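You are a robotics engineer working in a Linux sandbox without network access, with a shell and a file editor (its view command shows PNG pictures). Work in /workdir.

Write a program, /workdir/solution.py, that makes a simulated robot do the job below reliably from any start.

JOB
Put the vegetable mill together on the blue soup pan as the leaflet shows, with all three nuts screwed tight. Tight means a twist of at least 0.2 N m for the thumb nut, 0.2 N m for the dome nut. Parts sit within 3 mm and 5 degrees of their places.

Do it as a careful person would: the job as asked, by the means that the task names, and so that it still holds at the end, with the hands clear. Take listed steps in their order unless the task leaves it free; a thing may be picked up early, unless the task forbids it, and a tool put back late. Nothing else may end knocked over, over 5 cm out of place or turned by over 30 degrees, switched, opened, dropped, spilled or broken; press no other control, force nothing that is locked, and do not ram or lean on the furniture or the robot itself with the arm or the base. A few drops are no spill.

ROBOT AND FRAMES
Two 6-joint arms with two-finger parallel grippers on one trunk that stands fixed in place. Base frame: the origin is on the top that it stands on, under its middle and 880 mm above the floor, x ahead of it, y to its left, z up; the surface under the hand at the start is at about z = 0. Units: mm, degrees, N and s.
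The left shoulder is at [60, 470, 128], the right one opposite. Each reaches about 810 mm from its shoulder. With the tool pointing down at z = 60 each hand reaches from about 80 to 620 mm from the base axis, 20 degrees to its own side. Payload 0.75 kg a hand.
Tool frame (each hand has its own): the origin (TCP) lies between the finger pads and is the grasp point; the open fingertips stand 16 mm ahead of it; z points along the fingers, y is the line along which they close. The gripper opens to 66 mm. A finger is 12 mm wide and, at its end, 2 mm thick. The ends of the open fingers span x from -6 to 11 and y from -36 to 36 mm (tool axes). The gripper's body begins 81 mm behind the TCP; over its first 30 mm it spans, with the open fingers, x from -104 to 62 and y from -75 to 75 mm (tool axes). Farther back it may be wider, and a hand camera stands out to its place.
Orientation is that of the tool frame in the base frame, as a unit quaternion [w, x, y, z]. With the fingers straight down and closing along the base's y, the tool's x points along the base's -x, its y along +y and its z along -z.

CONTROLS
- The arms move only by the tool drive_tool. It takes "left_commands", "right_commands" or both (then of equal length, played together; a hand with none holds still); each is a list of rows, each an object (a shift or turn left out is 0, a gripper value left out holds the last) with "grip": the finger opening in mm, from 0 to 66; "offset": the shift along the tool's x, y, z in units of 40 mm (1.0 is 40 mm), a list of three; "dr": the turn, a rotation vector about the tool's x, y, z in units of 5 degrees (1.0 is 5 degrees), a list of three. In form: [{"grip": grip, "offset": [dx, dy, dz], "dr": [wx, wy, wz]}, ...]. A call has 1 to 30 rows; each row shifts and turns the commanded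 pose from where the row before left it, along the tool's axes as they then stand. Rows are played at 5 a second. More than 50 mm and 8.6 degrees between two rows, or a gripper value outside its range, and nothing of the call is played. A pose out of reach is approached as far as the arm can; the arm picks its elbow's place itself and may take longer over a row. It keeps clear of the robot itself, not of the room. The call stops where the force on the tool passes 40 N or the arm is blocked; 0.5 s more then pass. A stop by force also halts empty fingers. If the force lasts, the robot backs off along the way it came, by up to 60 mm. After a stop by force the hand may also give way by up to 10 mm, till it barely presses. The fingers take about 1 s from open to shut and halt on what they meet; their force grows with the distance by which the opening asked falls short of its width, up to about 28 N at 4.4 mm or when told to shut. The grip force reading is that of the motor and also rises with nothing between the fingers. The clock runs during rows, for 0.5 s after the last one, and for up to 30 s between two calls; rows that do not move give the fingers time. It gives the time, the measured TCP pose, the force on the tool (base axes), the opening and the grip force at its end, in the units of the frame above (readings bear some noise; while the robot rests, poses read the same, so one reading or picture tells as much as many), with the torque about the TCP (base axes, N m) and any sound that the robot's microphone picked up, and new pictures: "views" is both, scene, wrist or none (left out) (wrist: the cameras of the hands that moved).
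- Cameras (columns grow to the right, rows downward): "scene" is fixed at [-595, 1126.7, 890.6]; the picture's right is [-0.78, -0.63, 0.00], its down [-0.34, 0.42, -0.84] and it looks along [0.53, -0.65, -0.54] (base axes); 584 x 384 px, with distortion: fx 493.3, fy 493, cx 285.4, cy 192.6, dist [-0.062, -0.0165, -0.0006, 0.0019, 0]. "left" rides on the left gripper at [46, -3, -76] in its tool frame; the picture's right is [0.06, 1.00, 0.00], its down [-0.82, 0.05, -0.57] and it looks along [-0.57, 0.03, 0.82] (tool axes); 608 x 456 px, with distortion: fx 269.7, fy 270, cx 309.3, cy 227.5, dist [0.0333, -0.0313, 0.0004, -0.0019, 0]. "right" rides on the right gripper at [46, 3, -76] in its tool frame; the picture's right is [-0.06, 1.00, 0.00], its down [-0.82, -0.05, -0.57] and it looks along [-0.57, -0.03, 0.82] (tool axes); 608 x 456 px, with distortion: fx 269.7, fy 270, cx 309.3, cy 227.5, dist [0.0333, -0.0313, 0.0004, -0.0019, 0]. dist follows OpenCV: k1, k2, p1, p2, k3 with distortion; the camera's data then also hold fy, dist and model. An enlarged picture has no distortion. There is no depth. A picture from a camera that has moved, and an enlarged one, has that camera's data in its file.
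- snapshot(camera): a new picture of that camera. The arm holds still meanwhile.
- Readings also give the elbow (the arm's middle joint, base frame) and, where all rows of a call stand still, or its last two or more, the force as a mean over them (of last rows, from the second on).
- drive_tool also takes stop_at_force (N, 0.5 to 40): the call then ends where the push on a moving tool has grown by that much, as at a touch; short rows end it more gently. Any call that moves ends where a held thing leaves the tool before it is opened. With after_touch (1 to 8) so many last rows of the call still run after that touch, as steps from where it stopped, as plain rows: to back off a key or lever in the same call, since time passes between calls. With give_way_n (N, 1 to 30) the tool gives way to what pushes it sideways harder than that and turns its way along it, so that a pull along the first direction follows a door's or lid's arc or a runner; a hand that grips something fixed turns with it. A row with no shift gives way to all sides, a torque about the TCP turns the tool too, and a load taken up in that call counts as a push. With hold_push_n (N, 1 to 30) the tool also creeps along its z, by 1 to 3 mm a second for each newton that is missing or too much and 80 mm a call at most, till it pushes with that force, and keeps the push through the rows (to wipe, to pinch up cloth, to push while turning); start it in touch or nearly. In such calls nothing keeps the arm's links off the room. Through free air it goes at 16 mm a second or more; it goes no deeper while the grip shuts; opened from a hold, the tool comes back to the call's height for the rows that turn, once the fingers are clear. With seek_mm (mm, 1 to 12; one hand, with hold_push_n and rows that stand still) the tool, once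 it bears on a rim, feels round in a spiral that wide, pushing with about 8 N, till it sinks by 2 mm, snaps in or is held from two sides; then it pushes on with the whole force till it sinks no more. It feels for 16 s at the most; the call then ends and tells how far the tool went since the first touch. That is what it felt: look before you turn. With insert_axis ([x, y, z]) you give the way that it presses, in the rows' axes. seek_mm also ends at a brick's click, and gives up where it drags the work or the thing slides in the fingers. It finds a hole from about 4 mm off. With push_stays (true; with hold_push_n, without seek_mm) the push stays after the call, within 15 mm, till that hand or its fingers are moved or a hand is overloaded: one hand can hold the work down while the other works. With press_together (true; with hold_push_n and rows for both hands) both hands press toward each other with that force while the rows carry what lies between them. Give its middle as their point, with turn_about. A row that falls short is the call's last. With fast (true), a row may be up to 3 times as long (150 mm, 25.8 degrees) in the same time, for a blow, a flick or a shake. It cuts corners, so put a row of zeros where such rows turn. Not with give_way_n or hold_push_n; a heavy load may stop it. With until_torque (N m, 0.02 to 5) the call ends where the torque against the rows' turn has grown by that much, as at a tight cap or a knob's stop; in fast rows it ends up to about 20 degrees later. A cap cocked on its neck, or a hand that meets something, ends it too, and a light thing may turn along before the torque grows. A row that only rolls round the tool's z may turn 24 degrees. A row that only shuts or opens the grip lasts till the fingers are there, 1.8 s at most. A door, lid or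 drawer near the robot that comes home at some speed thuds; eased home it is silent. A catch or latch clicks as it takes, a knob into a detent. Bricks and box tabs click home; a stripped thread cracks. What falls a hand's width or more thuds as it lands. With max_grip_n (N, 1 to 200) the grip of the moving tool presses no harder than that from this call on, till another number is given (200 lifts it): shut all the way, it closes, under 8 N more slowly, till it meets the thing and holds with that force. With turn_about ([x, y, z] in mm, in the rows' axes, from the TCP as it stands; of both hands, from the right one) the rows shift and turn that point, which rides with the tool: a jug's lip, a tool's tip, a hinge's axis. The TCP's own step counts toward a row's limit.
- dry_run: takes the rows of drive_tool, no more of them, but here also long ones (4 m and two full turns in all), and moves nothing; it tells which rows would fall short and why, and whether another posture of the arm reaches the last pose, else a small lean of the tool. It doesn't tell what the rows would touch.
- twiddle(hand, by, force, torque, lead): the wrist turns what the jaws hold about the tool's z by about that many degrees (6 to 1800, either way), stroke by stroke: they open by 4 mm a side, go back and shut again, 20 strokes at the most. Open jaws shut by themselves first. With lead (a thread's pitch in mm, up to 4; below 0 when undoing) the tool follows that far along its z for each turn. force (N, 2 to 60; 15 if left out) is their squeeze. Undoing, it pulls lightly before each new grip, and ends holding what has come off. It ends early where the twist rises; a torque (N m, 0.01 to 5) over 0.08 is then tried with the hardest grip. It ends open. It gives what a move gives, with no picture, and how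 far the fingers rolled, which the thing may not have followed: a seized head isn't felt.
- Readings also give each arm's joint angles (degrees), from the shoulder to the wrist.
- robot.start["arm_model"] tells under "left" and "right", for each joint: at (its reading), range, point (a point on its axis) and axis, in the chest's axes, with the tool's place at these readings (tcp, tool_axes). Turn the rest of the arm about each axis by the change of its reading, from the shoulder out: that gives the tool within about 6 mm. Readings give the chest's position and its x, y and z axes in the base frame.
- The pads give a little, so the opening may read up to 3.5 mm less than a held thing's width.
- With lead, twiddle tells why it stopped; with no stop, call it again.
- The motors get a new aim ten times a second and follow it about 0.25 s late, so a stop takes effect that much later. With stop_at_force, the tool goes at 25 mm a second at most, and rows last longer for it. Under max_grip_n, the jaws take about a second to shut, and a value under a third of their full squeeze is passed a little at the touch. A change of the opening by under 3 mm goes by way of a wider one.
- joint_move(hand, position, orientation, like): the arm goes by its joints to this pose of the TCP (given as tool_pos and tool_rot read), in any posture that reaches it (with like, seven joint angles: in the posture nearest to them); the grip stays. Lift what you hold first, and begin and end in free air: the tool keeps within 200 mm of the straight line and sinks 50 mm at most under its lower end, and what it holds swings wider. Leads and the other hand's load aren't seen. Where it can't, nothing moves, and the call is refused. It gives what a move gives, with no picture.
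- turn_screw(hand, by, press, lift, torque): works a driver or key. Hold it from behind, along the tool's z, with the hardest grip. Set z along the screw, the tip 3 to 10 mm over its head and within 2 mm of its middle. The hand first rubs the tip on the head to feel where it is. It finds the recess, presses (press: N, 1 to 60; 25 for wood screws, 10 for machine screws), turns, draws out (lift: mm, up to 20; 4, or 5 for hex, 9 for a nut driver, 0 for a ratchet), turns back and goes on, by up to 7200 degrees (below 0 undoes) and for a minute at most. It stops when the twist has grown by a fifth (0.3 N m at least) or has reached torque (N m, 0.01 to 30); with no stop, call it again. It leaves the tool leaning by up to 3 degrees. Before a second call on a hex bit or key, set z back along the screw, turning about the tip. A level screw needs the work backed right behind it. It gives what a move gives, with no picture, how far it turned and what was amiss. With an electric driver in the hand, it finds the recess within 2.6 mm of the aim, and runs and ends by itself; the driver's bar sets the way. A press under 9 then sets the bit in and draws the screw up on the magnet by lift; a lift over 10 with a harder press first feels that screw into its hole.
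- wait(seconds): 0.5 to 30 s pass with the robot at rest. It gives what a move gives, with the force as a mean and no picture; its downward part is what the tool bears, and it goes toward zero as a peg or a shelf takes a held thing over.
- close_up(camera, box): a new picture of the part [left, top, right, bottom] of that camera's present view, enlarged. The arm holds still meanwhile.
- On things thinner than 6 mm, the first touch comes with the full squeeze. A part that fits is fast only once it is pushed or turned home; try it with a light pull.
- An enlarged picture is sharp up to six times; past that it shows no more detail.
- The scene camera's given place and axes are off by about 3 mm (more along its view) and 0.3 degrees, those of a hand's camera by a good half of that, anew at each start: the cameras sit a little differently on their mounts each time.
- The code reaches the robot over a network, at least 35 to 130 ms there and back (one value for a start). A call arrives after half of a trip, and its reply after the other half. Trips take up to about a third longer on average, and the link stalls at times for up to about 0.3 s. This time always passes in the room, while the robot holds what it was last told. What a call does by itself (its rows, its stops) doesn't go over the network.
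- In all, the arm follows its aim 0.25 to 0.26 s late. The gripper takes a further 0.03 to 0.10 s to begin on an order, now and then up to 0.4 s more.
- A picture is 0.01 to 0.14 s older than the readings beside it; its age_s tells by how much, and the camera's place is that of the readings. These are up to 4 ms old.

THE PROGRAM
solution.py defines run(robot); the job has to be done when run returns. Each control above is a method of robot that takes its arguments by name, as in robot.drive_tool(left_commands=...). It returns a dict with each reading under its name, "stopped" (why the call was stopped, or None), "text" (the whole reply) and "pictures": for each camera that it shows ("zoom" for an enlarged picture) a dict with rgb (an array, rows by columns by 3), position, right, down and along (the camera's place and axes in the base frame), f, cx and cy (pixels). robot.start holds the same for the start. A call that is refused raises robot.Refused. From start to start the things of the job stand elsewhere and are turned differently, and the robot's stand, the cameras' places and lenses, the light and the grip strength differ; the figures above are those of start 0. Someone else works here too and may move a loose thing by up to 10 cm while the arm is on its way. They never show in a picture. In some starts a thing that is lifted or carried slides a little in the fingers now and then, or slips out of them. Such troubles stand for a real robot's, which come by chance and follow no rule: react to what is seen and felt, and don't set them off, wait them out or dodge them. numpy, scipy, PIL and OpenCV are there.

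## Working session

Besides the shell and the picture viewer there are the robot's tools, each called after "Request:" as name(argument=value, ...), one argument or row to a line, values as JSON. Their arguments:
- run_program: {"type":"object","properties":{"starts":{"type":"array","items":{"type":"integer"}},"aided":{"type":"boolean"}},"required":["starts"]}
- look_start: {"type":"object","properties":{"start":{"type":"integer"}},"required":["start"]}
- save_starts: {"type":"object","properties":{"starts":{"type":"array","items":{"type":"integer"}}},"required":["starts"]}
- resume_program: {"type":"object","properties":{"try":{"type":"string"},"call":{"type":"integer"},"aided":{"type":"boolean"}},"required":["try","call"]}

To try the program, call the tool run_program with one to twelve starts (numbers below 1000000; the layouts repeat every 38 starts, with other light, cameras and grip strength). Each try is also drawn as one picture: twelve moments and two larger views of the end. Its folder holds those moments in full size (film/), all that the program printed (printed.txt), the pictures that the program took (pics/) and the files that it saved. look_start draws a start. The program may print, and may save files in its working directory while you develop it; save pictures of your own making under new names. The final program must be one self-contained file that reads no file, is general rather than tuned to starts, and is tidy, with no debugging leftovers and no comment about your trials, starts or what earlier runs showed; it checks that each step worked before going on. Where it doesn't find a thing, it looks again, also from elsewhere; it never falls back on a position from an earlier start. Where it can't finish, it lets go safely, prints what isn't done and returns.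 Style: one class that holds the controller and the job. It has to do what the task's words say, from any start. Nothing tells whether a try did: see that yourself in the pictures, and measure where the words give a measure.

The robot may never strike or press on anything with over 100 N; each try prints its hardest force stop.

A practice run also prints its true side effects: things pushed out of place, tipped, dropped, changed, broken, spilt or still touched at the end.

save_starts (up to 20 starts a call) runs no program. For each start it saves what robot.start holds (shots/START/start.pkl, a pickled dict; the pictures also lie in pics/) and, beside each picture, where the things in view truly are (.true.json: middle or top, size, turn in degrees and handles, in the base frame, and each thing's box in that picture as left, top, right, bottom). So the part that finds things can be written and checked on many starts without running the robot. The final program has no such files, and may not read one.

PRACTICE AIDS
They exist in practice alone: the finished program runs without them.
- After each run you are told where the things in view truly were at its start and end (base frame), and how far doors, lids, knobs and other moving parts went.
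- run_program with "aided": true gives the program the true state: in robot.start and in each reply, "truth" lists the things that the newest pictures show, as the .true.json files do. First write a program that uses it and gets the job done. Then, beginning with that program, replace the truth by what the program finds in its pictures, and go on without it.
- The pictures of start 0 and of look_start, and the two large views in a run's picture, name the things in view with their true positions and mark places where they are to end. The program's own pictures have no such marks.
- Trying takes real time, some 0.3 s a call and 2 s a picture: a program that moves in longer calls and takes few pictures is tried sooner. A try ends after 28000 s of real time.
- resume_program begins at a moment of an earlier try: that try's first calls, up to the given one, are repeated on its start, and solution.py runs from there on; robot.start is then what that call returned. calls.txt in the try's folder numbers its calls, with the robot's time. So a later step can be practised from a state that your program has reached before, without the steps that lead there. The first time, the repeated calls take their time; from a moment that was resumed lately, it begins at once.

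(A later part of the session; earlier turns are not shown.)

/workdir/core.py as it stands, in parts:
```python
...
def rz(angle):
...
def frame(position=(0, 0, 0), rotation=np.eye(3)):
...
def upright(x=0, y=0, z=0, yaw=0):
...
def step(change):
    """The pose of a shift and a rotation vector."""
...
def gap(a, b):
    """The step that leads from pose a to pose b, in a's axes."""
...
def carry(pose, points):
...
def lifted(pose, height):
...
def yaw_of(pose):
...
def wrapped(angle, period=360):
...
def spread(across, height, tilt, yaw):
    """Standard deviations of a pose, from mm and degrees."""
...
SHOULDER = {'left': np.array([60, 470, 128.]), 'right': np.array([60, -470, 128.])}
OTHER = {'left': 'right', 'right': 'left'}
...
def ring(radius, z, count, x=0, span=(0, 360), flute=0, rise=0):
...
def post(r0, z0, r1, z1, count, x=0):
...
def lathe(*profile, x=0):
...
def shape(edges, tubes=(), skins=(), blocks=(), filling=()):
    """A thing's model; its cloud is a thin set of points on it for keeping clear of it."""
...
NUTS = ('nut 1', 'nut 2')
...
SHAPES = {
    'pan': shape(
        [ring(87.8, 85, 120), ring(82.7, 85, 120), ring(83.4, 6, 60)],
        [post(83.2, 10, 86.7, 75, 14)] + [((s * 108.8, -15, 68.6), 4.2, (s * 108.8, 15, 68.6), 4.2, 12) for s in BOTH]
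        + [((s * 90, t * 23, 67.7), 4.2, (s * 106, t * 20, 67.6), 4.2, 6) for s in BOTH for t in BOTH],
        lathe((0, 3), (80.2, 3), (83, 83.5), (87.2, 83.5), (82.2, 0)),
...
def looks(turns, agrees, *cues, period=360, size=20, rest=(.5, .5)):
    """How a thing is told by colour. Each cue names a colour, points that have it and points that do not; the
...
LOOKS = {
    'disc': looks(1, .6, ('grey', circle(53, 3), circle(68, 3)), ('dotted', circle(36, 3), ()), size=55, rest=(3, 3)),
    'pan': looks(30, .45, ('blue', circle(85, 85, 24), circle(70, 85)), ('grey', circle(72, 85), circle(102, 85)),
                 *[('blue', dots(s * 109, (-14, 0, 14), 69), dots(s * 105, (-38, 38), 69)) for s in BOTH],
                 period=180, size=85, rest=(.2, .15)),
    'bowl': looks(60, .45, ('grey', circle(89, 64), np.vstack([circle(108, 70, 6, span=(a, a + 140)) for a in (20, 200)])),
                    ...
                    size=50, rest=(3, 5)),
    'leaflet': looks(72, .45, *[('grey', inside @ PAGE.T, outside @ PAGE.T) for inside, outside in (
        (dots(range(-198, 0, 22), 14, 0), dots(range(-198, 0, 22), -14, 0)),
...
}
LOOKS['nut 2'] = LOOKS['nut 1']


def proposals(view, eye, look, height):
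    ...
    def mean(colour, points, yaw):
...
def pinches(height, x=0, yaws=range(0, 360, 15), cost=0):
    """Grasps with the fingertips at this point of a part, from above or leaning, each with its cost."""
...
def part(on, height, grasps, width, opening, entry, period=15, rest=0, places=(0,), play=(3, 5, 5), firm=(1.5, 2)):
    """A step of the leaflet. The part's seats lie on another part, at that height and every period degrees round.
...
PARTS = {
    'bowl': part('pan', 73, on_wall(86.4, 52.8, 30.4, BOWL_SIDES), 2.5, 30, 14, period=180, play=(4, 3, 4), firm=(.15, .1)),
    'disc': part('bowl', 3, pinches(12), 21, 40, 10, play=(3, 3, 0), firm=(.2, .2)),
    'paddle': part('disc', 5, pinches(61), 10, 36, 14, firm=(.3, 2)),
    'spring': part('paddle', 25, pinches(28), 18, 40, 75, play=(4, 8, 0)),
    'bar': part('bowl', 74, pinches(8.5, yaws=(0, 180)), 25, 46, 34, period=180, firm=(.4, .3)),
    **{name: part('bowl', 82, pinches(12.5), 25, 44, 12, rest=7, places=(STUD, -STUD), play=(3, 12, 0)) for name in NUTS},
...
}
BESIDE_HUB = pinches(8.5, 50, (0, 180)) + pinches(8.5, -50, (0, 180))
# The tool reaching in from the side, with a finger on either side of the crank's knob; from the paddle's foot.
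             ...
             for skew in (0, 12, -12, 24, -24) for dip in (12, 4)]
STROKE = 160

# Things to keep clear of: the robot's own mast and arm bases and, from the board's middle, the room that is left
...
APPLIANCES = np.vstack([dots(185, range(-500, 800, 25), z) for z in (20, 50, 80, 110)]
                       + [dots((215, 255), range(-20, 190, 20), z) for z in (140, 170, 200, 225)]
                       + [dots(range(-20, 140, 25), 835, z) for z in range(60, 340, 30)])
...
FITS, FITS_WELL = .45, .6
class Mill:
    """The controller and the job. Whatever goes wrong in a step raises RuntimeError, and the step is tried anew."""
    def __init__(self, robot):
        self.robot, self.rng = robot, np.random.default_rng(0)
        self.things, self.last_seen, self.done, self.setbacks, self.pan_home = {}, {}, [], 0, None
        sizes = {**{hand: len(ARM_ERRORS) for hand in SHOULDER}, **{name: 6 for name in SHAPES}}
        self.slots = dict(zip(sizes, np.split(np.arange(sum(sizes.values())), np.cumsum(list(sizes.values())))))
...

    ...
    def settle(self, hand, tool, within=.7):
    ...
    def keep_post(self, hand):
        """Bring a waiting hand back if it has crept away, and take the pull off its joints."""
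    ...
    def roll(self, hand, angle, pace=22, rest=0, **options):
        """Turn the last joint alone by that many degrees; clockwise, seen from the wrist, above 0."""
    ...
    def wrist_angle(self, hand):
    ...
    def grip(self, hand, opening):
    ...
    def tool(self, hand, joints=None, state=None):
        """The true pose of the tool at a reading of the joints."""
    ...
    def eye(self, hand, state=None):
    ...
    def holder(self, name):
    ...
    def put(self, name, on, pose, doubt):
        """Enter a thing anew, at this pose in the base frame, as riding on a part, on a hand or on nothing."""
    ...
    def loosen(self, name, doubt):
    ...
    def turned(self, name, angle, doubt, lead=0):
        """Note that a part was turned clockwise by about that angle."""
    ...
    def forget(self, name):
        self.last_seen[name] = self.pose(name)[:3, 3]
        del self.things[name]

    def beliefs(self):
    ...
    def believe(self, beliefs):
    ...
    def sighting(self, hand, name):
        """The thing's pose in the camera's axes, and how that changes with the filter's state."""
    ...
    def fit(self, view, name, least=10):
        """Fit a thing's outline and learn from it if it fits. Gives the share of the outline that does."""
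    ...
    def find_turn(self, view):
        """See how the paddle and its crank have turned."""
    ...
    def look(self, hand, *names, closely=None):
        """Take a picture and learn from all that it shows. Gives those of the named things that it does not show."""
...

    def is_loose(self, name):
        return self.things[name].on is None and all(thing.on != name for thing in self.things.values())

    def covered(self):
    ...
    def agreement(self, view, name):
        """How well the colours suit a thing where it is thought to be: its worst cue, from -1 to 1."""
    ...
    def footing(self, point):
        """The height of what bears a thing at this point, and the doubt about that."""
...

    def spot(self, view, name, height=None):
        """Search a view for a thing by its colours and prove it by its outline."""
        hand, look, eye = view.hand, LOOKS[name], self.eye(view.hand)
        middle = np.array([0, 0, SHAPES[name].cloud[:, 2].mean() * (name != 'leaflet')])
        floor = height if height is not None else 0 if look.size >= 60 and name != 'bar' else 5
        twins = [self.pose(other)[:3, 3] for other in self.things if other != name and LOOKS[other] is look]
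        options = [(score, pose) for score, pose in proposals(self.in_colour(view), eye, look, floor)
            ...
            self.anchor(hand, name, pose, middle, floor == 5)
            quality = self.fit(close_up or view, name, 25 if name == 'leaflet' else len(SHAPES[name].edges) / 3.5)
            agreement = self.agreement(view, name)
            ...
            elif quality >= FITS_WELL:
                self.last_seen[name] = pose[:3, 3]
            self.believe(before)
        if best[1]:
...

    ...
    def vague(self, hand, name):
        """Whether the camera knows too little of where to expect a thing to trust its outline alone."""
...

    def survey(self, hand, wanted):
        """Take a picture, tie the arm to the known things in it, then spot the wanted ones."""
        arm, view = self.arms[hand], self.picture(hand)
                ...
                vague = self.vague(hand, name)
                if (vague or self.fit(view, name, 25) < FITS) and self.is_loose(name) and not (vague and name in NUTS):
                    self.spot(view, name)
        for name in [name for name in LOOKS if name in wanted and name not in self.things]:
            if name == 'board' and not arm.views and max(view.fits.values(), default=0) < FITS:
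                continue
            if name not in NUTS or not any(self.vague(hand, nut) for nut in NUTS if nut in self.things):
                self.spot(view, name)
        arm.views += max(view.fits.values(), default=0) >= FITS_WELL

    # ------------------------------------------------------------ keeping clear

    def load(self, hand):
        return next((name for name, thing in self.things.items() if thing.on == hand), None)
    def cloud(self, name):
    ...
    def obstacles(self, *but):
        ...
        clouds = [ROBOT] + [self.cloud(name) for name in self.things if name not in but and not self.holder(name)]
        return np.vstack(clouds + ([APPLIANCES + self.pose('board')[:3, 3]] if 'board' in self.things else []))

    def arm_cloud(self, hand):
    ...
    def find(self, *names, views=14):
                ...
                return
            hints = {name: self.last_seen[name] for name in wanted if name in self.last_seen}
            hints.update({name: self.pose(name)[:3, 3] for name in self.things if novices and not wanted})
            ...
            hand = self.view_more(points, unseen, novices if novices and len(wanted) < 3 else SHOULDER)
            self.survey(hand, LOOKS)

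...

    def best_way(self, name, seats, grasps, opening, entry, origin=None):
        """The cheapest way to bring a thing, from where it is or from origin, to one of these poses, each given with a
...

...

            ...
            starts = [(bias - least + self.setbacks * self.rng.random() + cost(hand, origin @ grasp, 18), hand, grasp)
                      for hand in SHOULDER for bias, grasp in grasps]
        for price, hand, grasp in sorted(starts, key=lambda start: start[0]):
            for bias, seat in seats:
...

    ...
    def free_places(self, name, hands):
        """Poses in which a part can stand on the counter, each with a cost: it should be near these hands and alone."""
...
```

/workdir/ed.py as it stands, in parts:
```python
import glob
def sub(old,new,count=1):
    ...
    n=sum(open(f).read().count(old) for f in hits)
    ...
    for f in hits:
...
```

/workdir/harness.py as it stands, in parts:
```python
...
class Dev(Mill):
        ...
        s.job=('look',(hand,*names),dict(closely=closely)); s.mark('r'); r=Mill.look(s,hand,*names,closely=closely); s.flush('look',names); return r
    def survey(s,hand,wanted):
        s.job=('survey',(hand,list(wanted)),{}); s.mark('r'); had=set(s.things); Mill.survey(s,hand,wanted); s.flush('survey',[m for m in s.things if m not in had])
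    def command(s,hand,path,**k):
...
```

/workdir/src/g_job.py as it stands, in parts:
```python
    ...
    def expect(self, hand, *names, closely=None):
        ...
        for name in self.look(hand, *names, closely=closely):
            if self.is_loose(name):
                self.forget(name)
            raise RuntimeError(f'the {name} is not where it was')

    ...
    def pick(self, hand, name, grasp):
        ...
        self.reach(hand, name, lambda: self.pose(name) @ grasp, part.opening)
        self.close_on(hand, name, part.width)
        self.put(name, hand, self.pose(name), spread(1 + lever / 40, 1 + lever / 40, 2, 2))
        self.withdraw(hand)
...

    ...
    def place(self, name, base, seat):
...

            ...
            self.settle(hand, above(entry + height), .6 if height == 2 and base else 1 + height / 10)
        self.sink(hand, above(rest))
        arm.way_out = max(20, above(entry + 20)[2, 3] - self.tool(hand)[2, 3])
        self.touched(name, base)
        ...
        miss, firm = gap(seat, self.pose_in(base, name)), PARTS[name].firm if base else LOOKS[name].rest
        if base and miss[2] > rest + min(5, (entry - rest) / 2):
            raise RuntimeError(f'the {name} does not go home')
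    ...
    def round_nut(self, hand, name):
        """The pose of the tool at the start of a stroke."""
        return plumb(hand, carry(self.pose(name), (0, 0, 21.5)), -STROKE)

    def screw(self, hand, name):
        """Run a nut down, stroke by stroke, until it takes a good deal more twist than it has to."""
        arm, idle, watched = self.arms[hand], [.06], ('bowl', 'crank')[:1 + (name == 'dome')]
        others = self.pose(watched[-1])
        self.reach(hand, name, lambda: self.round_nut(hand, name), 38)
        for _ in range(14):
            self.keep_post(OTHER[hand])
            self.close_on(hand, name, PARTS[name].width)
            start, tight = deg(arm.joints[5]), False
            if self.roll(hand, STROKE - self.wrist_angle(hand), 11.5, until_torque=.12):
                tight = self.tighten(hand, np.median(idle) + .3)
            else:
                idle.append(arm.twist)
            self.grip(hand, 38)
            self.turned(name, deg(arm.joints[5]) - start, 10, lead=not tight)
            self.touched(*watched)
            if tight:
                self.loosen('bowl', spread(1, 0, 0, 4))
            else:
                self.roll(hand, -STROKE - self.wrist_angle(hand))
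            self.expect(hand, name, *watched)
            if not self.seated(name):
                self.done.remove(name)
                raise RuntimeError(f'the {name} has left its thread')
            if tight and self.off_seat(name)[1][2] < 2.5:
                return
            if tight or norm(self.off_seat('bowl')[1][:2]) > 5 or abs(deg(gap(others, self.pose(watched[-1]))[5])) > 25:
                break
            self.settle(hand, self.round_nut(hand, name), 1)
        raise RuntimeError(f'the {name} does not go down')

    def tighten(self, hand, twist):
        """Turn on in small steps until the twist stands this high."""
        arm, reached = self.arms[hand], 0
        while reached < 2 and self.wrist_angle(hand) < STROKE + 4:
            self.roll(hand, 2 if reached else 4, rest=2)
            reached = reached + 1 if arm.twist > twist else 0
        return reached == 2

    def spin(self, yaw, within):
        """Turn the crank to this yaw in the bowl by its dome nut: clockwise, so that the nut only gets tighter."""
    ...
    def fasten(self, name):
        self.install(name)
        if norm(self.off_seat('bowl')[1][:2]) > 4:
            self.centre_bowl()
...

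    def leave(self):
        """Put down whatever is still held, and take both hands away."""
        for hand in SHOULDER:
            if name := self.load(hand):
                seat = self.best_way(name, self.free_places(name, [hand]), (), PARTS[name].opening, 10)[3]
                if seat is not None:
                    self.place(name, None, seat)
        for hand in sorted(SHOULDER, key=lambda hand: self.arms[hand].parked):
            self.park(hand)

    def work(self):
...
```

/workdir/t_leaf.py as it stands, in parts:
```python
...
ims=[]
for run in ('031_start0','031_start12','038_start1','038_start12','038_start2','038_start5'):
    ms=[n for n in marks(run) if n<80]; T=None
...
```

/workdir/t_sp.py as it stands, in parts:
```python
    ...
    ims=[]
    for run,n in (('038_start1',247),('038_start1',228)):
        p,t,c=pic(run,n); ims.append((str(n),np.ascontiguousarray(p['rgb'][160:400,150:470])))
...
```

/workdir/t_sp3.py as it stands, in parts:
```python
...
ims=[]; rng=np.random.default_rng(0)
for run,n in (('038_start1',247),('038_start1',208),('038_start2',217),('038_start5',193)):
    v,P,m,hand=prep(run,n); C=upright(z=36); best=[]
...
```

View /workdir/v/s1.png

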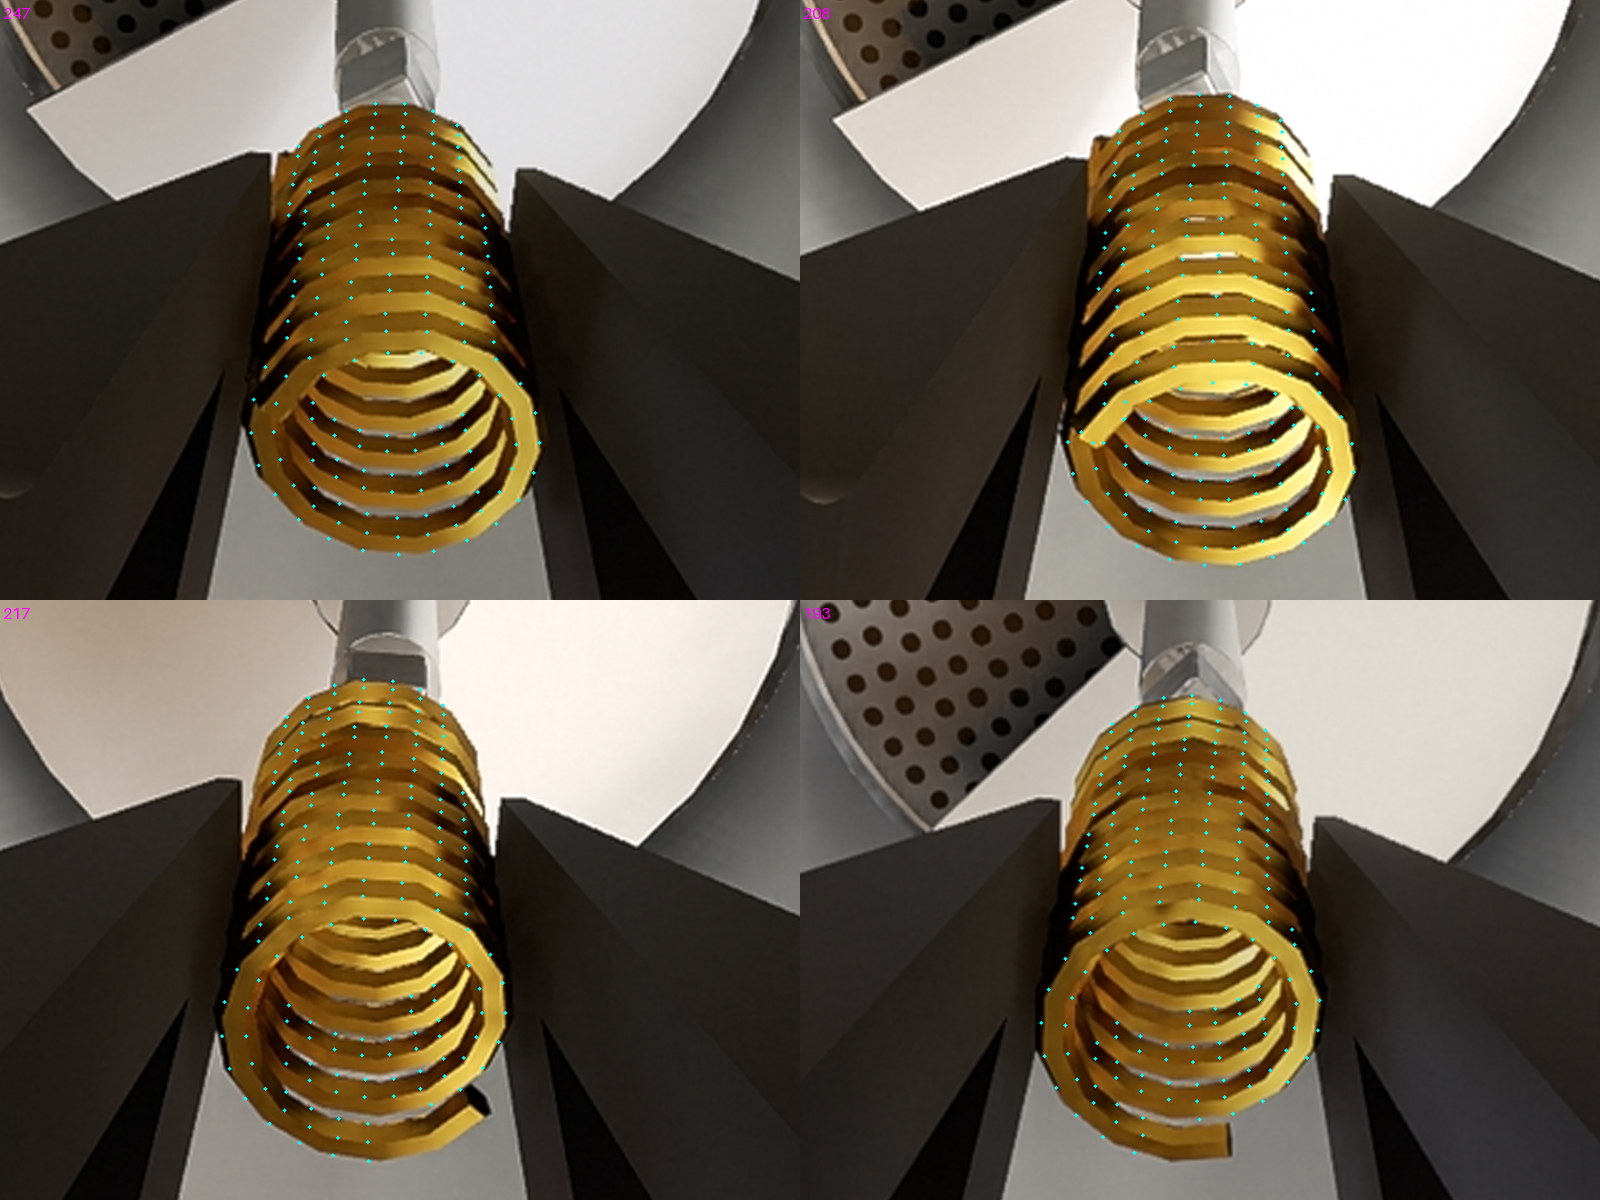

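```bash
cd /workdir; python3 - <<'E'
from ed import sub
sub("""    'spring': shape([ring(8.9, 38.3, 24), ring(7.2, 38.6, 24), ring(8.9, 3, 24)], [post(8.9, 1, 8.9, 39, 16)],
                    lathe((7, 0), (8.5, 0), (8.5, 36))),""",
"""    'spring': shape([ring(radius, z, count, rise=4.75) for radius, z, count in ((8.35, 35.25, 36), (6.95, 35.25, 30), (8.4, 0, 48))],
                    [post(8.8, 3, 8.8, 36, 10)], lathe((8, 3), (8, 34))),""")
sub('''    def find_turn(self, view):
        """See how the paddle and its crank have turned."""
        before, best = self.beliefs(), (2 * FITS, self.beliefs())
        for angle in range(0, 360, 15):
            self.turned('paddle', angle, 8)
            self.loosen('crank', spread(.5, .5, 3, 1))
            quality = self.fit(view, 'crank', 25) + self.fit(view, 'paddle')
            best = max(best, (quality, self.beliefs()), key=lambda option: option[0])
            self.believe(before)
            if angle == 0 and quality > 2.3 * FITS_WELL:
                break
        self.believe(best[1])
''','''    def find_turn(self, view, name, pace, *riders):
        """See how a part has turned, with those that ride on it."""
        before, best = self.beliefs(), (FITS, self.beliefs())
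        for angle in range(0, 360, pace):
            self.turned(name, angle, pace / 2)
            quality = np.mean([self.fit(view, each, 25) for each in (*riders, name)])
            best = max(best, (quality, self.beliefs()), key=lambda option: option[0])
            self.believe(before)
            if riders and angle == 0 and quality > 1.15 * FITS_WELL:
                break
        self.believe(best[1])
''')
sub("""            self.find_turn(view)
""","""            self.loosen('crank', spread(.5, .5, 3, 1))
            self.find_turn(view, 'paddle', 15, 'crank')
        if 'spring' in names and self.is_loose('spring'):
            self.find_turn(view, 'spring', 30)
""")
sub("""        before, best = self.beliefs(), (0, 0, None)
        for slack in (0, 1, 3):
            self.loosen(name, slack * spread(2, 1.5, 2, 3))
""","""        before, best = self.beliefs(), (0, 0, None)
        firm = PARTS[name].firm if name in self.done else LOOKS[name].rest if self.things[name].on is None else (1.5, 2)
        for slack in (0, 1, 3):
            self.loosen(name, slack * spread(2, *np.minimum(firm, (1.5, 2)), 3))
""")
sub("""        scatter = np.diag(spread(.12, .12, .05, .1) ** 2)
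        before = self.beliefs()
        for last in (False, True):
            pose, slopes = self.sighting(view.hand, name)
""","""        before = self.beliefs()
        for last in (False, True):
            pose, slopes = self.sighting(view.hand, name)
            sight = pose[:3, 3] @ pose[:3, :3] / norm(pose[:3, 3])
            blur = max(0, norm(pose[:3, 3]) - 130) * .003
            scatter = np.diag(spread(.12 + blur, .12 + blur, .05, .1) ** 2)
            scatter[:3, :3] += np.outer(sight, sight) * (2 * blur) ** 2
""")
E
cat > t_sp4.py <<'E'
from t_sp import *
ims=[]; rng=np.random.default_rng(1)
for run,ns in (('038_start1',(161,163,165,169,174,190,194,202,207,246)),('038_start2',(171,175,180,196,200,204,216)),('038_start5',(150,154,158,176,180,192)),('038_start12',(228,232,236,240))):
  for n in ns:
    m=load(run,n); m.say=lambda *a:None; m.flush=lambda *a:None; m.truth=t=pic(run,n)[1]; hand=m.job[1][0]; b=m.beliefs(); out=[]
    T=m.true('spring')[0]; held=m.holder('spring'); E=m.pose('spring')
    for k in range(4):
        m.believe(b); top=carry(E,(0,0,37)); eye=m.eye(hand)[:3,3]
        if held:
            u=(top-eye)/norm(top-eye); G=frame(u*(T[2,3]-1-E[2,3])/u[2])@E; G[:3,:3]=G[:3,:3]@rz(rad(yaw_of(T)-yaw_of(G)))
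            m.put('spring',hand,G@step(rng.normal(size=6)*spread(1,1.5,2,15)),spread(1.5,1.5,2,15))
        else: m.put('spring',None,upright(*E[:2,3]+rng.normal(size=2),T[2,3],rng.uniform(0,360)),spread(1.5,.5,.5,8))
        m.again(); E2=m.pose('spring'); out.append('q%.2f %s y%.0f t%.0f'%(m.arms[hand].view.fits.get('spring',0),F(E2[:3,3]-T[:3,3]),wrapped(yaw_of(E2)-yaw_of(T)),deg(np.arccos(E2[2,2]))))
    print(run[4:],n,'H' if held else 'L',' | '.join(out))
E
time python3 t_sp4.py
```

```text
start1 161 L q0.64 (6.9 6.2 -1.0) y-1 t0 | q0.63 (5.4 6.3 -0.9) y-111 t1 | q0.64 (6.0 6.0 -0.8) y-155 t1 | q0.62 (6.9 5.4 -1.0) y-10 t0
start1 163 L q0.70 (5.2 4.5 0.6) y44 t0 | q0.72 (6.4 4.7 0.3) y-7 t0 | q0.71 (5.2 4.4 0.2) y-2 t0 | q0.71 (5.7 5.9 0.3) y-10 t0
start1 165 L q0.73 (3.8 2.6 0.6) y10 t0 | q0.70 (5.8 4.5 0.4) y-13 t0 | q0.70 (6.1 6.2 0.4) y-18 t0 | q0.71 (5.9 6.2 0.7) y26 t0
start1 169 H q0.82 (4.0 3.8 -0.8) y-20 t1 | q0.77 (4.5 3.5 -1.9) y-0 t1 | q0.83 (3.3 4.1 -0.1) y11 t1 | q0.81 (3.9 4.0 -0.7) y-21 t1
start1 174 H q0.70 (5.1 1.3 -1.6) y5 t2 | q0.72 (5.5 1.5 -2.0) y19 t5 | q0.73 (6.1 3.1 1.9) y-6 t2 | q0.71 (7.1 4.5 -3.4) y-23 t2
start1 190 L q0.71 (5.3 2.8 -0.3) y8 t0 | q0.71 (5.6 2.3 -0.4) y5 t0 | q0.71 (6.3 2.8 -0.4) y33 t0 | q0.71 (5.9 2.2 -0.5) y-16 t0
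start1 194 L q0.75 (3.7 -0.2 0.2) y24 t0 | q0.74 (4.1 0.2 0.2) y12 t0 | q0.73 (5.3 -0.2 0.1) y29 t0 | q0.74 (5.5 0.2 0.2) y17 t0
start1 202 H q0.78 (4.3 -1.3 -2.2) y-1 t3 | q0.76 (4.5 -1.3 -2.4) y-13 t3 | q0.77 (4.4 -1.3 -1.8) y37 t3 | q0.76 (4.4 -1.2 -2.3) y-3 t3
start1 207 H q0.85 (-0.0 5.5 0.3) y-5 t4 | q0.86 (0.1 5.5 0.4) y-5 t4 | q0.73 (0.6 5.3 -1.1) y8 t2 | q0.87 (0.0 5.4 0.3) y-9 t4
start1 246 H q0.84 (0.3 3.7 1.1) y12 t2 | q0.84 (0.3 3.7 1.3) y28 t2 | q0.82 (0.3 3.6 0.8) y-3 t2 | q0.83 (0.4 3.7 1.0) y9 t2
start2 171 L q0.69 (2.0 1.0 -0.4) y9 t1 | q0.71 (0.1 3.2 -0.5) y9 t1 | q0.70 (-0.2 -0.2 -0.5) y-8 t1 | q0.69 (-0.5 0.7 -0.4) y-17 t1
start2 175 L q0.64 (1.9 1.4 0.7) y-14 t1 | q0.66 (0.8 -1.0 0.7) y-13 t1 | q0.65 (0.9 1.0 0.4) y-85 t0 | q0.65 (2.4 2.3 0.8) y-0 t1
start2 180 H q0.73 (0.8 -0.6 0.9) y-18 t2 | q0.73 (1.0 -0.1 0.7) y-6 t1 | q0.72 (1.1 -0.1 0.9) y-8 t1 | q0.73 (1.0 -0.3 0.7) y-21 t2
start2 196 L q0.66 (1.2 1.0 0.8) y-21 t0 | q0.67 (1.1 2.3 0.7) y-4 t1 | q0.68 (-1.0 2.3 0.7) y3 t1 | q0.68 (-0.5 2.7 0.7) y-2 t0
start2 200 L q0.77 (0.1 2.1 0.9) y59 t1 | q0.78 (0.8 1.3 0.7) y51 t1 | q0.74 (0.4 1.3 0.9) y66 t1 | q0.77 (0.5 2.2 0.8) y21 t0
start2 204 L q0.79 (0.6 1.7 0.3) y-3 t1 | q0.79 (1.1 1.4 0.4) y-16 t1 | q0.78 (0.6 1.8 0.4) y4 t1 | q0.79 (0.2 1.9 0.4) y1 t1
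start2 216 H q0.68 (1.0 2.9 -1.9) y12 t0 | q0.71 (0.5 1.6 0.2) y-10 t3 | q0.70 (0.5 3.5 1.5) y10 t2 | q0.69 (0.8 3.0 -1.1) y4 t0
start5 150 L q0.78 (1.3 5.2 0.0) y-8 t0 | q0.76 (1.1 7.4 -0.2) y-27 t0 | q0.78 (2.6 6.6 -0.1) y-20 t0 | q0.77 (1.2 7.1 0.1) y-1 t0
start5 154 L q0.75 (2.4 6.7 1.1) y70 t1 | q0.73 (3.5 6.8 1.4) y161 t2 | q0.71 (2.8 6.9 1.4) y153 t1 | q0.75 (2.7 7.5 0.7) y5 t1
start5 158 H q0.77 (1.5 7.2 0.5) y-5 t1 | q0.64 (3.2 6.5 -6.1) y-6 t2 | q0.76 (2.9 7.8 0.9) y-6 t1 | q0.75 (0.5 7.6 1.6) y-22 t2
start5 176 L q0.66 (-2.9 1.1 0.0) y-78 t0 | q0.67 (-2.4 -0.1 0.1) y8 t0 | q0.68 (-3.7 1.3 0.2) y-43 t0 | q0.68 (-3.4 1.1 0.2) y-1 t0
start5 180 L q0.76 (-2.7 0.7 0.2) y2 t1 | q0.76 (-2.3 1.1 0.3) y13 t1 | q0.74 (-2.4 1.3 0.1) y0 t1 | q0.76 (-3.0 1.5 0.1) y-7 t1
start5 192 H q0.71 (-4.6 4.8 1.3) y-6 t3 | q0.83 (-4.9 4.8 1.0) y10 t3 | q0.72 (-0.8 2.6 -1.8) y-16 t2 | q0.73 (-3.8 4.1 -3.2) y25 t1
start12 228 L q0.80 (14.7 -3.0 0.1) y20 t1 | q0.80 (14.5 -4.0 0.2) y24 t1 | q0.80 (15.2 -4.5 0.2) y22 t1 | q0.79 (15.4 -4.0 0.2) y42 t1
start12 232 L q0.78 (13.6 -3.5 0.4) y-10 t0 | q0.76 (14.0 -2.7 0.5) y14 t1 | q0.78 (12.6 -2.5 0.4) y-9 t0 | q0.76 (15.5 -3.4 0.3) y-31 t0
start12 236 H q0.83 (11.3 -2.4 1.6) y11 t2 | q0.75 (13.6 -2.4 -3.1) y-10 t4 | q0.82 (11.4 -2.3 1.3) y5 t2 | q0.83 (11.3 -2.4 1.5) y5 t2
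start12 240 H q0.69 (11.2 -3.6 2.6) y-11 t3 | q0.70 (11.9 -0.7 -2.7) y-9 t7 | q0.70 (11.5 -2.7 -0.1) y1 t2 | q0.68 (11.2 -3.7 2.5) y-10 t3
real	1m7.500s
user	1m6.925s
sys	0m0.544s
```

```bash
cd /workdir; python3 - <<'E'
from ed import sub
sub("""        for slack in (0, 1, 3):
            self.loosen(name, slack * spread(2, *np.minimum(firm, (1.5, 2)), 3))
""","""        slacks, enough = ((0, 0, 0, .7, .7, .7, .7, 2), .82) if name == 'spring' else ((0, 1, 3), FITS_WELL)
        for slack in slacks:
            self.loosen(name, slack * spread(2, *np.minimum(firm, (1.5, 2)), 3))
""")
sub("""            if quality >= FITS_WELL:
                break
        if best[1] >= FITS:""","""            if quality >= enough:
                break
        if best[1] >= FITS:""")
sub('''"""Fit a thing that may have shifted, ever more loosely until it fits well."""''','''"""Fit a thing that may have shifted, ever more loosely until it fits well; coils half fit in many ways."""''')
E
sed -i 's/    m=load(run,n); m.say/    if not load(run,n).holder("spring"): continue\n    m=load(run,n); m.say/' t_sp4.py; sed -i "s/out.append('q%.2f %s y%.0f t%.0f'%(m.arms\[hand\].view.fits.get('spring',0)/out.append('q%.2f %s y%.0f t%.0f'%(m.views[-1].fits.get('spring',0)/" t_sp4.py; time python3 t_sp4.py
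```

```text
start1 169 H q0.82 (3.0 4.5 1.8) y5 t3 | q0.84 (3.5 4.1 -0.2) y7 t1 | q0.82 (3.7 3.9 -0.6) y-6 t1 | q0.82 (3.4 4.0 -0.1) y15 t1
start1 174 H q0.76 (5.5 1.8 -2.4) y4 t5 | q0.75 (6.7 4.1 -0.8) y8 t2 | q0.76 (6.4 3.8 -0.9) y-10 t2 | q0.74 (5.5 1.7 -2.3) y-6 t5
start1 202 H q0.78 (4.4 -1.2 -2.3) y-5 t3 | q0.80 (3.4 0.1 0.6) y-5 t1 | q0.78 (4.3 -1.4 -2.4) y-7 t3 | q0.80 (4.4 -1.5 -2.8) y-5 t3
start1 207 H q0.78 (1.5 5.2 0.4) y-22 t2 | q0.85 (-0.0 5.6 0.2) y-18 t4 | q0.89 (0.0 5.4 0.6) y5 t4 | q0.78 (1.3 5.3 0.4) y-35 t2
start1 246 H q0.85 (0.4 3.6 0.9) y9 t2 | q0.86 (0.3 3.7 0.6) y-23 t2 | q0.85 (0.3 3.6 0.9) y9 t2 | q0.87 (0.4 3.6 1.0) y5 t2
start2 180 H q0.66 (0.8 -0.2 -5.9) y-13 t5 | q0.73 (1.0 -0.2 0.9) y3 t2 | q0.72 (0.8 -0.6 0.8) y-17 t2 | q0.73 (1.1 -0.2 0.8) y-6 t2
start2 216 H q0.79 (2.1 2.2 -0.3) y-17 t1 | q0.69 (1.8 2.3 -4.2) y29 t5 | q0.72 (1.2 2.1 -4.0) y-5 t2 | q0.84 (0.3 3.5 1.0) y1 t3
start5 158 H q0.77 (1.6 6.9 0.8) y0 t2 | q0.77 (2.1 6.1 0.1) y17 t3 | q0.77 (0.4 7.8 0.4) y-22 t3 | q0.79 (0.4 7.4 0.1) y13 t3
start5 192 H q0.82 (-4.9 4.7 1.0) y1 t3 | q0.83 (-4.9 4.9 1.0) y7 t4 | q0.83 (-4.9 4.8 0.7) y-9 t4 | q0.83 (-4.9 4.8 0.7) y-22 t3
start12 236 H q0.83 (11.4 -2.4 1.4) y8 t2 | q0.74 (12.5 -2.4 -0.4) y6 t1 | q0.82 (11.3 -2.4 1.0) y-32 t2 | q0.73 (12.8 -2.5 -0.9) y-18 t1
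start12 240 H q0.68 (11.4 -3.3 1.6) y-13 t1 | q0.71 (11.5 -2.5 -0.4) y-2 t2 | q0.69 (11.4 -3.3 1.7) y-2 t1 | q0.71 (11.5 -2.5 -0.6) y-18 t2
real	0m25.249s
user	0m24.832s
sys	0m0.392s
```

```bash
cd /workdir; python3 - <<'E'
from ed import sub
# A: guesses
sub('''    def spot(self, view, name, height=None):''','''    def try_place(self, view, name, pose, doubt):
        """See whether a thing that is sought stands at about this pose."""
        before = self.beliefs()
        self.put(name, None, pose, doubt)
        if self.fit(view, name, 25) < FITS_WELL or self.agreement(view, name) < -.08:
            self.believe(before)

    def spot(self, view, name):''')
sub("""        middle = np.array([0, 0, SHAPES[name].cloud[:, 2].mean() * (name != 'leaflet')])
        floor = height if height is not None else 0 if look.size >= 60 and name != 'bar' else 5
""","""        middle = np.array([0, 0, SHAPES[name].cloud[:, 2].mean()])
        floor = 0 if look.size >= 60 and name != 'bar' else 5
""")
sub("25 if name == 'leaflet' else len(SHAPES[name].edges) / 3.5","len(SHAPES[name].edges) / 3.5")
sub("""                self.last_seen[name] = pose[:3, 3]
""","""                self.hints[name] = pose[:3, 3]
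""")
sub("""        self.last_seen[name] = self.pose(name)[:3, 3]
        del self.things[name]
""","""        self.lost[name], self.hints[name] = self.pose(name), self.pose(name)[:3, 3]
        self.done = [each for each in self.done if each != name]
        del self.things[name]
""")
sub("""        self.things, self.last_seen, self.done, self.setbacks, self.pan_home = {}, {}, [], 0, None
""","""        self.things, self.lost, self.hints, self.done, self.setbacks, self.pan_home = {}, {}, {}, [], 0, None
        self.nuts = {name: SimpleNamespace(idle=[.06], twists=[0, 0, 0]) for name in (*NUTS, 'dome')}
""")
sub("{name: self.last_seen[name] for name in wanted if name in self.last_seen}","{name: self.hints[name] for name in wanted if name in self.hints}")
sub("""                if (vague or self.fit(view, name, 25) < FITS) and self.is_loose(name) and not (vague and name in NUTS):
""","""                if (vague or self.fit(view, name, 25) < FITS) and self.is_loose(name) and not (vague and name in NUTS):
""")
sub("""            if name not in NUTS or not any(self.vague(hand, nut) for nut in NUTS if nut in self.things):
                self.spot(view, name)
""","""            if name not in NUTS or not any(self.vague(hand, nut) for nut in NUTS if nut in self.things):
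                if not self.spot(view, name) and name in self.lost:
                    self.try_place(view, name, self.lost[name], spread(3, 2, 3, 5))
        if 'board' in self.things and 'leaflet' not in self.things:
            self.hints['leaflet'] = self.beside_board()[:3, 3]
            self.try_place(view, 'leaflet', self.beside_board(), np.r_[10, 18, 1, rad([.5, .5, 4.5])])
""")
sub("""        for name in [name for name in LOOKS if name in wanted and name not in self.things]:
""","""        for name in [name for name in SPOTTED if name not in self.things]:
""")
sub("""    def survey(self, hand, wanted):
        \"\"\"Take a picture, tie the arm to the known things in it, then spot the wanted ones.\"\"\"""","""    def beside_board(self):
        \"\"\"Where the search for the leaflet begins: to the right of the board, facing it.\"\"\"
        return upright(*self.pose('board')[:2, 3] - (107, 366), 0, -90)

    def survey(self, hand):
        \"\"\"Take a picture, tie the arm to the known things in it, then spot the others.\"\"\"""")
sub("self.survey(hand, LOOKS)","self.survey(hand)")
sub("""    def survey(s,hand,wanted):
        s.job=('survey',(hand,list(wanted)),{}); s.mark('r'); had=set(s.things); Mill.survey(s,hand,wanted)""","""    def survey(s,hand,*old):
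        s.job=('survey',(hand,),{}); s.mark('r'); had=set(s.things); Mill.survey(s,hand)""")
sub("""LOOKS['nut 2'] = LOOKS['nut 1']
""","""LOOKS['nut 2'] = LOOKS['nut 1']
SPOTTED = [name for name in LOOKS if name != 'leaflet']
""")
sub("""    def is_loose(self, name):
        return self.things[name].on is None and all(thing.on != name for thing in self.things.values())
""","""    def is_bare(self, name):
        return all(thing.on != name for thing in self.things.values())

    def is_loose(self, name):
        return name in SPOTTED and self.things[name].on is None and self.is_bare(name)

    def is_fixed(self, name):
        \"\"\"Whether a part is on the mill for good; a nut is once it has run some turns down its thread.\"\"\"
        return name in self.done and (name not in self.nuts or len(self.nuts[name].idle) > 3)
""")
sub("""            if self.is_loose(name):
                self.forget(name)
""","""            if self.is_bare(name) and not self.holder(name) and not self.is_fixed(name):
                self.forget(name)
""")
sub("""        return np.vstack(clouds + ([APPLIANCES + self.pose('board')[:3, 3]] if 'board' in self.things else []))
""","""        if 'board' in self.things:
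            clouds.append(APPLIANCES + self.pose('board')[:3, 3])
            clouds += [carry(self.beside_board(), SHAPES['leaflet'].cloud)] * ('leaflet' not in self.things)
        return np.vstack(clouds)
""")
sub("""    'leaflet': looks(72, .45, *[""","""    'leaflet': looks(1, 0, *[""")
# D
sub("part('bowl', 74, pinches(8.5, yaws=(0, 180)), 25,","part('bowl', 74, pinches(3.5, yaws=(0, 180)) + pinches(7.5, yaws=(0, 180), cost=3), 25,")
sub("BESIDE_HUB = pinches(8.5, 50, (0, 180)) + pinches(8.5, -50, (0, 180))","BESIDE_HUB = pinches(4, 50, (0, 180)) + pinches(4, -50, (0, 180))")
sub("""                      for hand in SHOULDER for bias, grasp in grasps]
""","""                      for hand in SHOULDER for bias, grasp in grasps if self.under_tips(origin @ grasp) > -1.5]
""")
sub("""    def best_way(self, name,""","""    def under_tips(self, tool):
        \"\"\"The room between the fingertips and the counter or the board.\"\"\"
        tips = carry(tool, (0, 0, 16))
        return tips[2] - self.footing(tips)[0]

    def best_way(self, name,""")
sub("""        self.close_on(hand, name, part.width)
        self.put(name, hand""","""        if self.under_tips(self.pose(name) @ grasp) < 2:
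            self.sink(hand, self.pose(name) @ grasp)
        self.close_on(hand, name, part.width)
        self.put(name, hand""")
sub("        self.sink(hand, above(rest))\n","        self.sink(hand, above(rest if base else -6))\n")
sub("miss[2] > rest + min(5, (entry - rest) / 2)","miss[2] > rest + min(5 + entry / 25, (entry - rest) / 2)")
sub("pinches(28), 18, 40, 75, play=(4, 8, 0))","pinches(28), 18, 40, 75, play=(4, 8, 0), firm=(.3, 3))")
# E, F
s=open('/workdir/src/g_job.py').read()
a=s.index("    def screw(self"); b=s.index("    def spin(self")
s=s[:a]+'''    def screw(self, hand, name):
        """Run a nut down, stroke by stroke, until it is tight."""
        arm, log, watched = self.arms[hand], self.nuts[name], ('bowl', 'crank')[:1 + (name == 'dome')]
        others = self.pose(watched[-1])
        self.reach(hand, name, lambda: self.round_nut(hand, name), 38)
        for _ in range(14):
            self.keep_post(OTHER[hand])
            self.close_on(hand, name, PARTS[name].width)
            start = deg(arm.joints[5])
            snug = max(log.twists[-6:]) > .15 or self.roll(hand, STROKE - self.wrist_angle(hand), 11.5, until_torque=.12)
            tight = snug and self.tighten(hand, log)
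            log.idle += [arm.twist] * (not snug)
            self.grip(hand, 38)
            self.turned(name, deg(arm.joints[5]) - start, 10, lead=1)
            self.touched(*watched)
            self.loosen('bowl', spread(1, 0, 0, 4) * snug)
            if not tight:
                self.roll(hand, -STROKE - self.wrist_angle(hand))
            self.expect(hand, name, *watched)
            miss = self.off_seat(name)[1]
            if not self.is_fixed(name) and (norm(miss[:2]) > 5 or miss[2] > 12):
                self.done.remove(name)
                raise RuntimeError(f'the {name} has left its thread')
            if tight and (miss[2] < 2.5 or len(log.idle) > 5):
                return
            if tight or norm(self.off_seat('bowl')[1][:2]) > 5 or abs(deg(gap(others, self.pose(watched[-1]))[5])) > 25:
                break
            self.settle(hand, self.round_nut(hand, name), 1)
        raise RuntimeError(f'the {name} does not go down')

    def tighten(self, hand, log):
        """Turn on in small steps until the twist beyond friction has thrice been well over what is asked. The margin
        shrinks while the twist stops rising, since a weak grip slips over the nut's flutes."""
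        for _ in range(15):
            if self.wrist_angle(hand) > STROKE + 4:
                break
            self.roll(hand, 4, rest=2)
            log.twists.append(self.arms[hand].twist - np.median(log.idle))
            if sorted(log.twists)[-3] > max(TIGHT + .01, 1.7 * TIGHT - .006 * sum(twist > .17 for twist in log.twists)):
                return True
        return False

'''+s[b:]
open('/workdir/src/g_job.py','w').write(s)
sub("STROKE = 160\n","STROKE, TIGHT = 160, .2\n")
sub("(0, 0, 21.5)), -STROKE)","(0, 0, 19.5)), -STROKE)")
sub("""        self.install(name)
        if norm""","""        if name not in self.done:
            self.install(name)
        if norm""")
sub("""            if name := self.load(hand):
                seat = self.best_way(name, self.free_places(name, [hand]), (), PARTS[name].opening, 10)[3]
                if seat is not None:
                    self.place(name, None, seat)
""","""            if name := self.load(hand):
                seat = self.best_way(name, self.free_places(name, [hand]), (), PARTS[name].opening, 10)[3]
                if seat is not None and self.setbacks < 2:
                    self.place(name, None, seat)
                else:
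                    self.set_down(hand, name)
""")
sub('''    def leave(self):''','''    def set_down(self, hand, name):
        """Lower a part where it is until something bears it, and let go."""
        if self.setbacks < 4:
            self.sink(hand, lifted(self.tool(hand), -5 - self.cloud(name)[:, 2].min()))
        self.grip(hand, PARTS[name].opening)
        self.put(name, None, self.pose(name), spread(3, 3, 3, 3))
        self.arms[hand].way_out = 45

    def leave(self):''')
E
awk '/STEP centre_bowl/{on=1} on' runs/038_start1/out.txt | grep "SLID\|STEP\|cmp bowl\|cmp pan\|TROU" | awk '/cmp bowl/{b=$0} /cmp pan/{p=$0} /SLID|STEP|TROU/{split(b,x,"est-true");split(p,y,"est-true"); print $0, "| B",x[2],"| P",y[2]}' | sed 's/tilt [0-9./]*//g' | cut -c1-230
```

```text
971 STEP centre_bowl try 0 clock 1193 cpu 92 | B  | P 
983   SLIDE bowl (-0.2 -2.0 0.3 -0.0 0.2 -0.4) | B  (2.8 5.6 0.4) yaw 1  true (332 181 73) 95.0 | P  (2.5 5.7 0.1) yaw 2  true (330 181 0) -85.0
1006   SLID bowl (-0.2 1.3 0.2 -0.0 0.1 0.7) | B  (2.8 5.4 0.3) yaw 2  true (328 181 73) 96.0 | P  (2.5 5.7 0.1) yaw 2  true (330 181 0) -85.0
1018   SLIDE bowl (-0.5 1.7 -0.1 0.1 -0.0 1.1) | B  (2.4 4.9 0.0) yaw 2  true (328 181 73) 96.0 | P  (1.9 6.1 0.1) yaw 2  true (330 181 0) -85.0
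1039   SLID bowl (-0.2 0.8 0.0 -0.1 0.1 0.5) | B  (2.2 6.4 0.1) yaw 1  true (329 180 73) 96.0 | P  (1.9 6.1 0.1) yaw 2  true (330 181 0) -85.0
1051   SLIDE bowl (-1.9 0.8 0.6 0.0 0.3 1.1) | B  (3.3 2.9 2.3) yaw 2  true (329 180 73) 96.0 | P  (2.5 4.4 1.7) yaw 2  true (330 181 0) -85.0
1065   SLID bowl (-0.5 0.4 -0.0 0.2 0.1 0.7) | B  (2.5 5.9 -0.2) yaw 1  true (329 180 73) 96.0 | P  (2.5 4.4 1.7) yaw 2  true (330 181 0) -85.0
1077   SLIDE bowl (-2.2 -0.6 0.8 -0.0 0.1 0.4) | B  (6.3 2.7 0.2) yaw 2  true (329 180 73) 96.0 | P  (3.6 3.9 -0.5) yaw 3  true (330 181 0) -85.0
1095   SLID bowl (-0.5 1.3 0.4 0.2 -0.3 0.3) | B  (2.8 5.3 0.5) yaw 1  true (329 180 73) 96.0 | P  (3.6 3.9 -0.5) yaw 3  true (330 181 0) -85.0
1108   SLIDE bowl (-1.4 1.3 0.9 0.2 0.3 0.3) | B  (2.9 4.6 1.2) yaw 1  true (329 180 73) 96.0 | P  (3.0 5.3 0.3) yaw 2  true (330 181 0) -85.0
1128   SLID bowl (0.5 1.3 0.5 0.1 -0.1 0.1) | B  (2.4 5.5 0.3) yaw 1  true (329 181 73) 96.0 | P  (3.0 5.3 0.3) yaw 2  true (330 181 0) -85.0
1128 TROUBLE the bowl does not sit true on the pan @ ['centre_bowl'] | B  (2.4 5.5 0.3) yaw 1  true (329 181 73) 96.0 | P  (3.0 5.3 0.3) yaw 2  true (330 181 0) -85.0
1128 STEP centre_bowl try 1 clock 1382 cpu 120 | B  (2.4 5.5 0.3) yaw 1  true (329 181 73) 96.0 | P  (3.0 5.3 0.3) yaw 2  true (330 181 0) -85.0
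1141   SLIDE bowl (1.6 0.2 0.9 -0.7 -0.3 1.4) | B  (3.1 6.7 0.6) yaw 3  true (329 181 73) 96.0 | P  (1.8 5.3 -0.3) yaw 3  true (330 181 0) -85.0
1159   SLID bowl (0.1 0.8 0.6 -0.6 -0.2 0.1) | B  (2.0 5.9 0.2) yaw 2  true (329 180 73) 96.0 | P  (1.8 5.3 -0.3) yaw 3  true (330 181 0) -85.0
1172   SLIDE bowl (-2.0 -0.1 2.2 0.7 0.5 -0.2) | B  (4.7 7.1 0.5) yaw 1  true (329 180 73) 96.0 | P  (4.2 7.8 -1.7) yaw 2  true (330 181 0) -85.0
1193   SLID bowl (0.2 0.4 1.5 0.7 -0.1 0.3) | B  (2.1 6.1 0.3) yaw 1  true (329 183 73) 97.0 | P  (4.2 7.8 -1.7) yaw 2  true (330 181 0) -85.0
1206 STEP leave try 0 clock 1486 cpu 140 | B  (3.1 8.2 1.4) yaw 1  true (329 183 73) 97.0 | P  (3.8 9.7 -1.2) yaw 2  true (330 181 0) -85.0
```

```bash
cd /workdir; cat t_rel.py; grep -h "look" runs/038_start1/out.txt | awk '$1>970 && $1<1085' | grep "\*pan" | cut -c1-120
```

```text
"""reliability of track under shifts"""
from rp import *
import io,collections
class Q(Dev):
    def say(s,*a): pass
    def flush(s,*a): pass
def cases(runs,every=1):
    for run in runs:
        for n in marks(run)[::every]:
            m=load(run,n,Q)
            if m.job[0]!='look': continue
            hand,*names=m.job[1]; m.job=(m.job[0],m.job[1],{}); m.again(); v=m.arms[hand].view
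            for name in names:
                if v.fits.get(name,0)>=.6 and m.in_sight(v,name)>=40: yield run,n,m,v,name
if __name__=='__main__':
    R=collections.defaultdict(list); t=time.time(); rng=np.random.default_rng(1)
    for run,n,m,v,name in cases(sys.argv[2:],int(sys.argv[1])):
        good=m.beliefs(); P=inv(m.eye(v.hand))@m.pose(name); X=m.outline(v,name)(P)[:,:3]; key=name+(' held' if m.holder(name) else '')
        for k in (1,1,2.5):
            m.believe(good); d=rng.normal(size=6)*spread(2,1.5,2,3)*k*[1,1,1,*([1,1] if m.holder(name) else [.2,.2]),len(LOOKS[name].yaws)>1]
            if not m.holder(name): d[2]*=.3
            m.moved(name,m.pose(name)@step(d)@inv(m.pose(name))); m.loosen(name,spread(.3,.3,.5,.5)); ok=m.track(v,name)
            E=inv(m.eye(v.hand))@m.pose(name); g=gap(P,E); err=norm(g[:3])
            R[key,k].append('o' if ok and err<1.5 else '~' if ok and err<3 else 'X' if ok else '-')
    for k in sorted(R): print(k,''.join(R[k]))
    A=''.join(sum(R.values(),[])); print({c:A.count(c) for c in 'o~X-'},'%.0fs'%(time.time()-t))
975   look 974 l boar:68 *bowl:71 nut1:80 nut2:85 bar:73 leaf:19 padd:70 *pan:75 dome:75
975   look 975 l *bowl:79 *pan:63
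979   look 978 l boar:64 *bowl:68 nut1:75 bar:81 *pan:68 padd:72
979   look 979 l *bowl:75 *pan:71
983   look 982 l *bowl:66 padd:84 dome:66 nut1:78 bar:69 cran:75 leaf:50 nut2:74 *pan:78
983   look 983 l *bowl:73 *pan:77
1010   look 1009 l boar:73 *bowl:71 dome:63 nut1:78 nut2:82 bar:75 leaf:23 padd:79 *pan:78
1010   look 1010 l *bowl:82 *pan:73
1014   look 1013 l *bowl:68 bar:78 cran:76 padd:75 dome:60 nut1:81 boar:59 nut2:81 *pan:69
1014   look 1014 l *bowl:69 *pan:72
1018   look 1017 l *bowl:67 padd:86 bar:61 cran:67 dome:66 nut1:81 nut2:67 boar:0 *pan:81 leaf:50
1018   look 1018 l *bowl:74 *pan:77
1043   look 1042 l *bowl:72 nut1:76 boar:70 bar:78 nut2:82 dome:66 padd:76 *pan:79
1043   look 1043 l *bowl:80 *pan:72
1047   look 1046 l boar:72 padd:75 bar:85 *bowl:75 nut1:78 *pan:74 cran:85 dome:0
1047   look 1047 l *bowl:88 *pan:74
1051   look 1050 l *bowl:69 cran:71 padd:82 nut2:70 dome:67 boar:46 bar:57 *pan:81
1051   look 1051 l *bowl:74 *pan:78
1069   look 1068 l boar:77 *bowl:74 nut1:80 nut2:83 leaf:77 bar:76 padd:78 cran:78 *pan:77
1069   look 1069 l *bowl:81 *pan:72
1073   look 1072 l *bowl:71 bar:77 nut1:81 dome:60 boar:65 padd:66 cran:85 *pan:71
1073   look 1073 l *bowl:74 *pan:72
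1077   look 1076 l *bowl:64 cran:74 padd:81 bar:65 dome:60 nut2:76 boar:76 *pan:65
1077   look 1077 l *bowl:75 *pan:60
```

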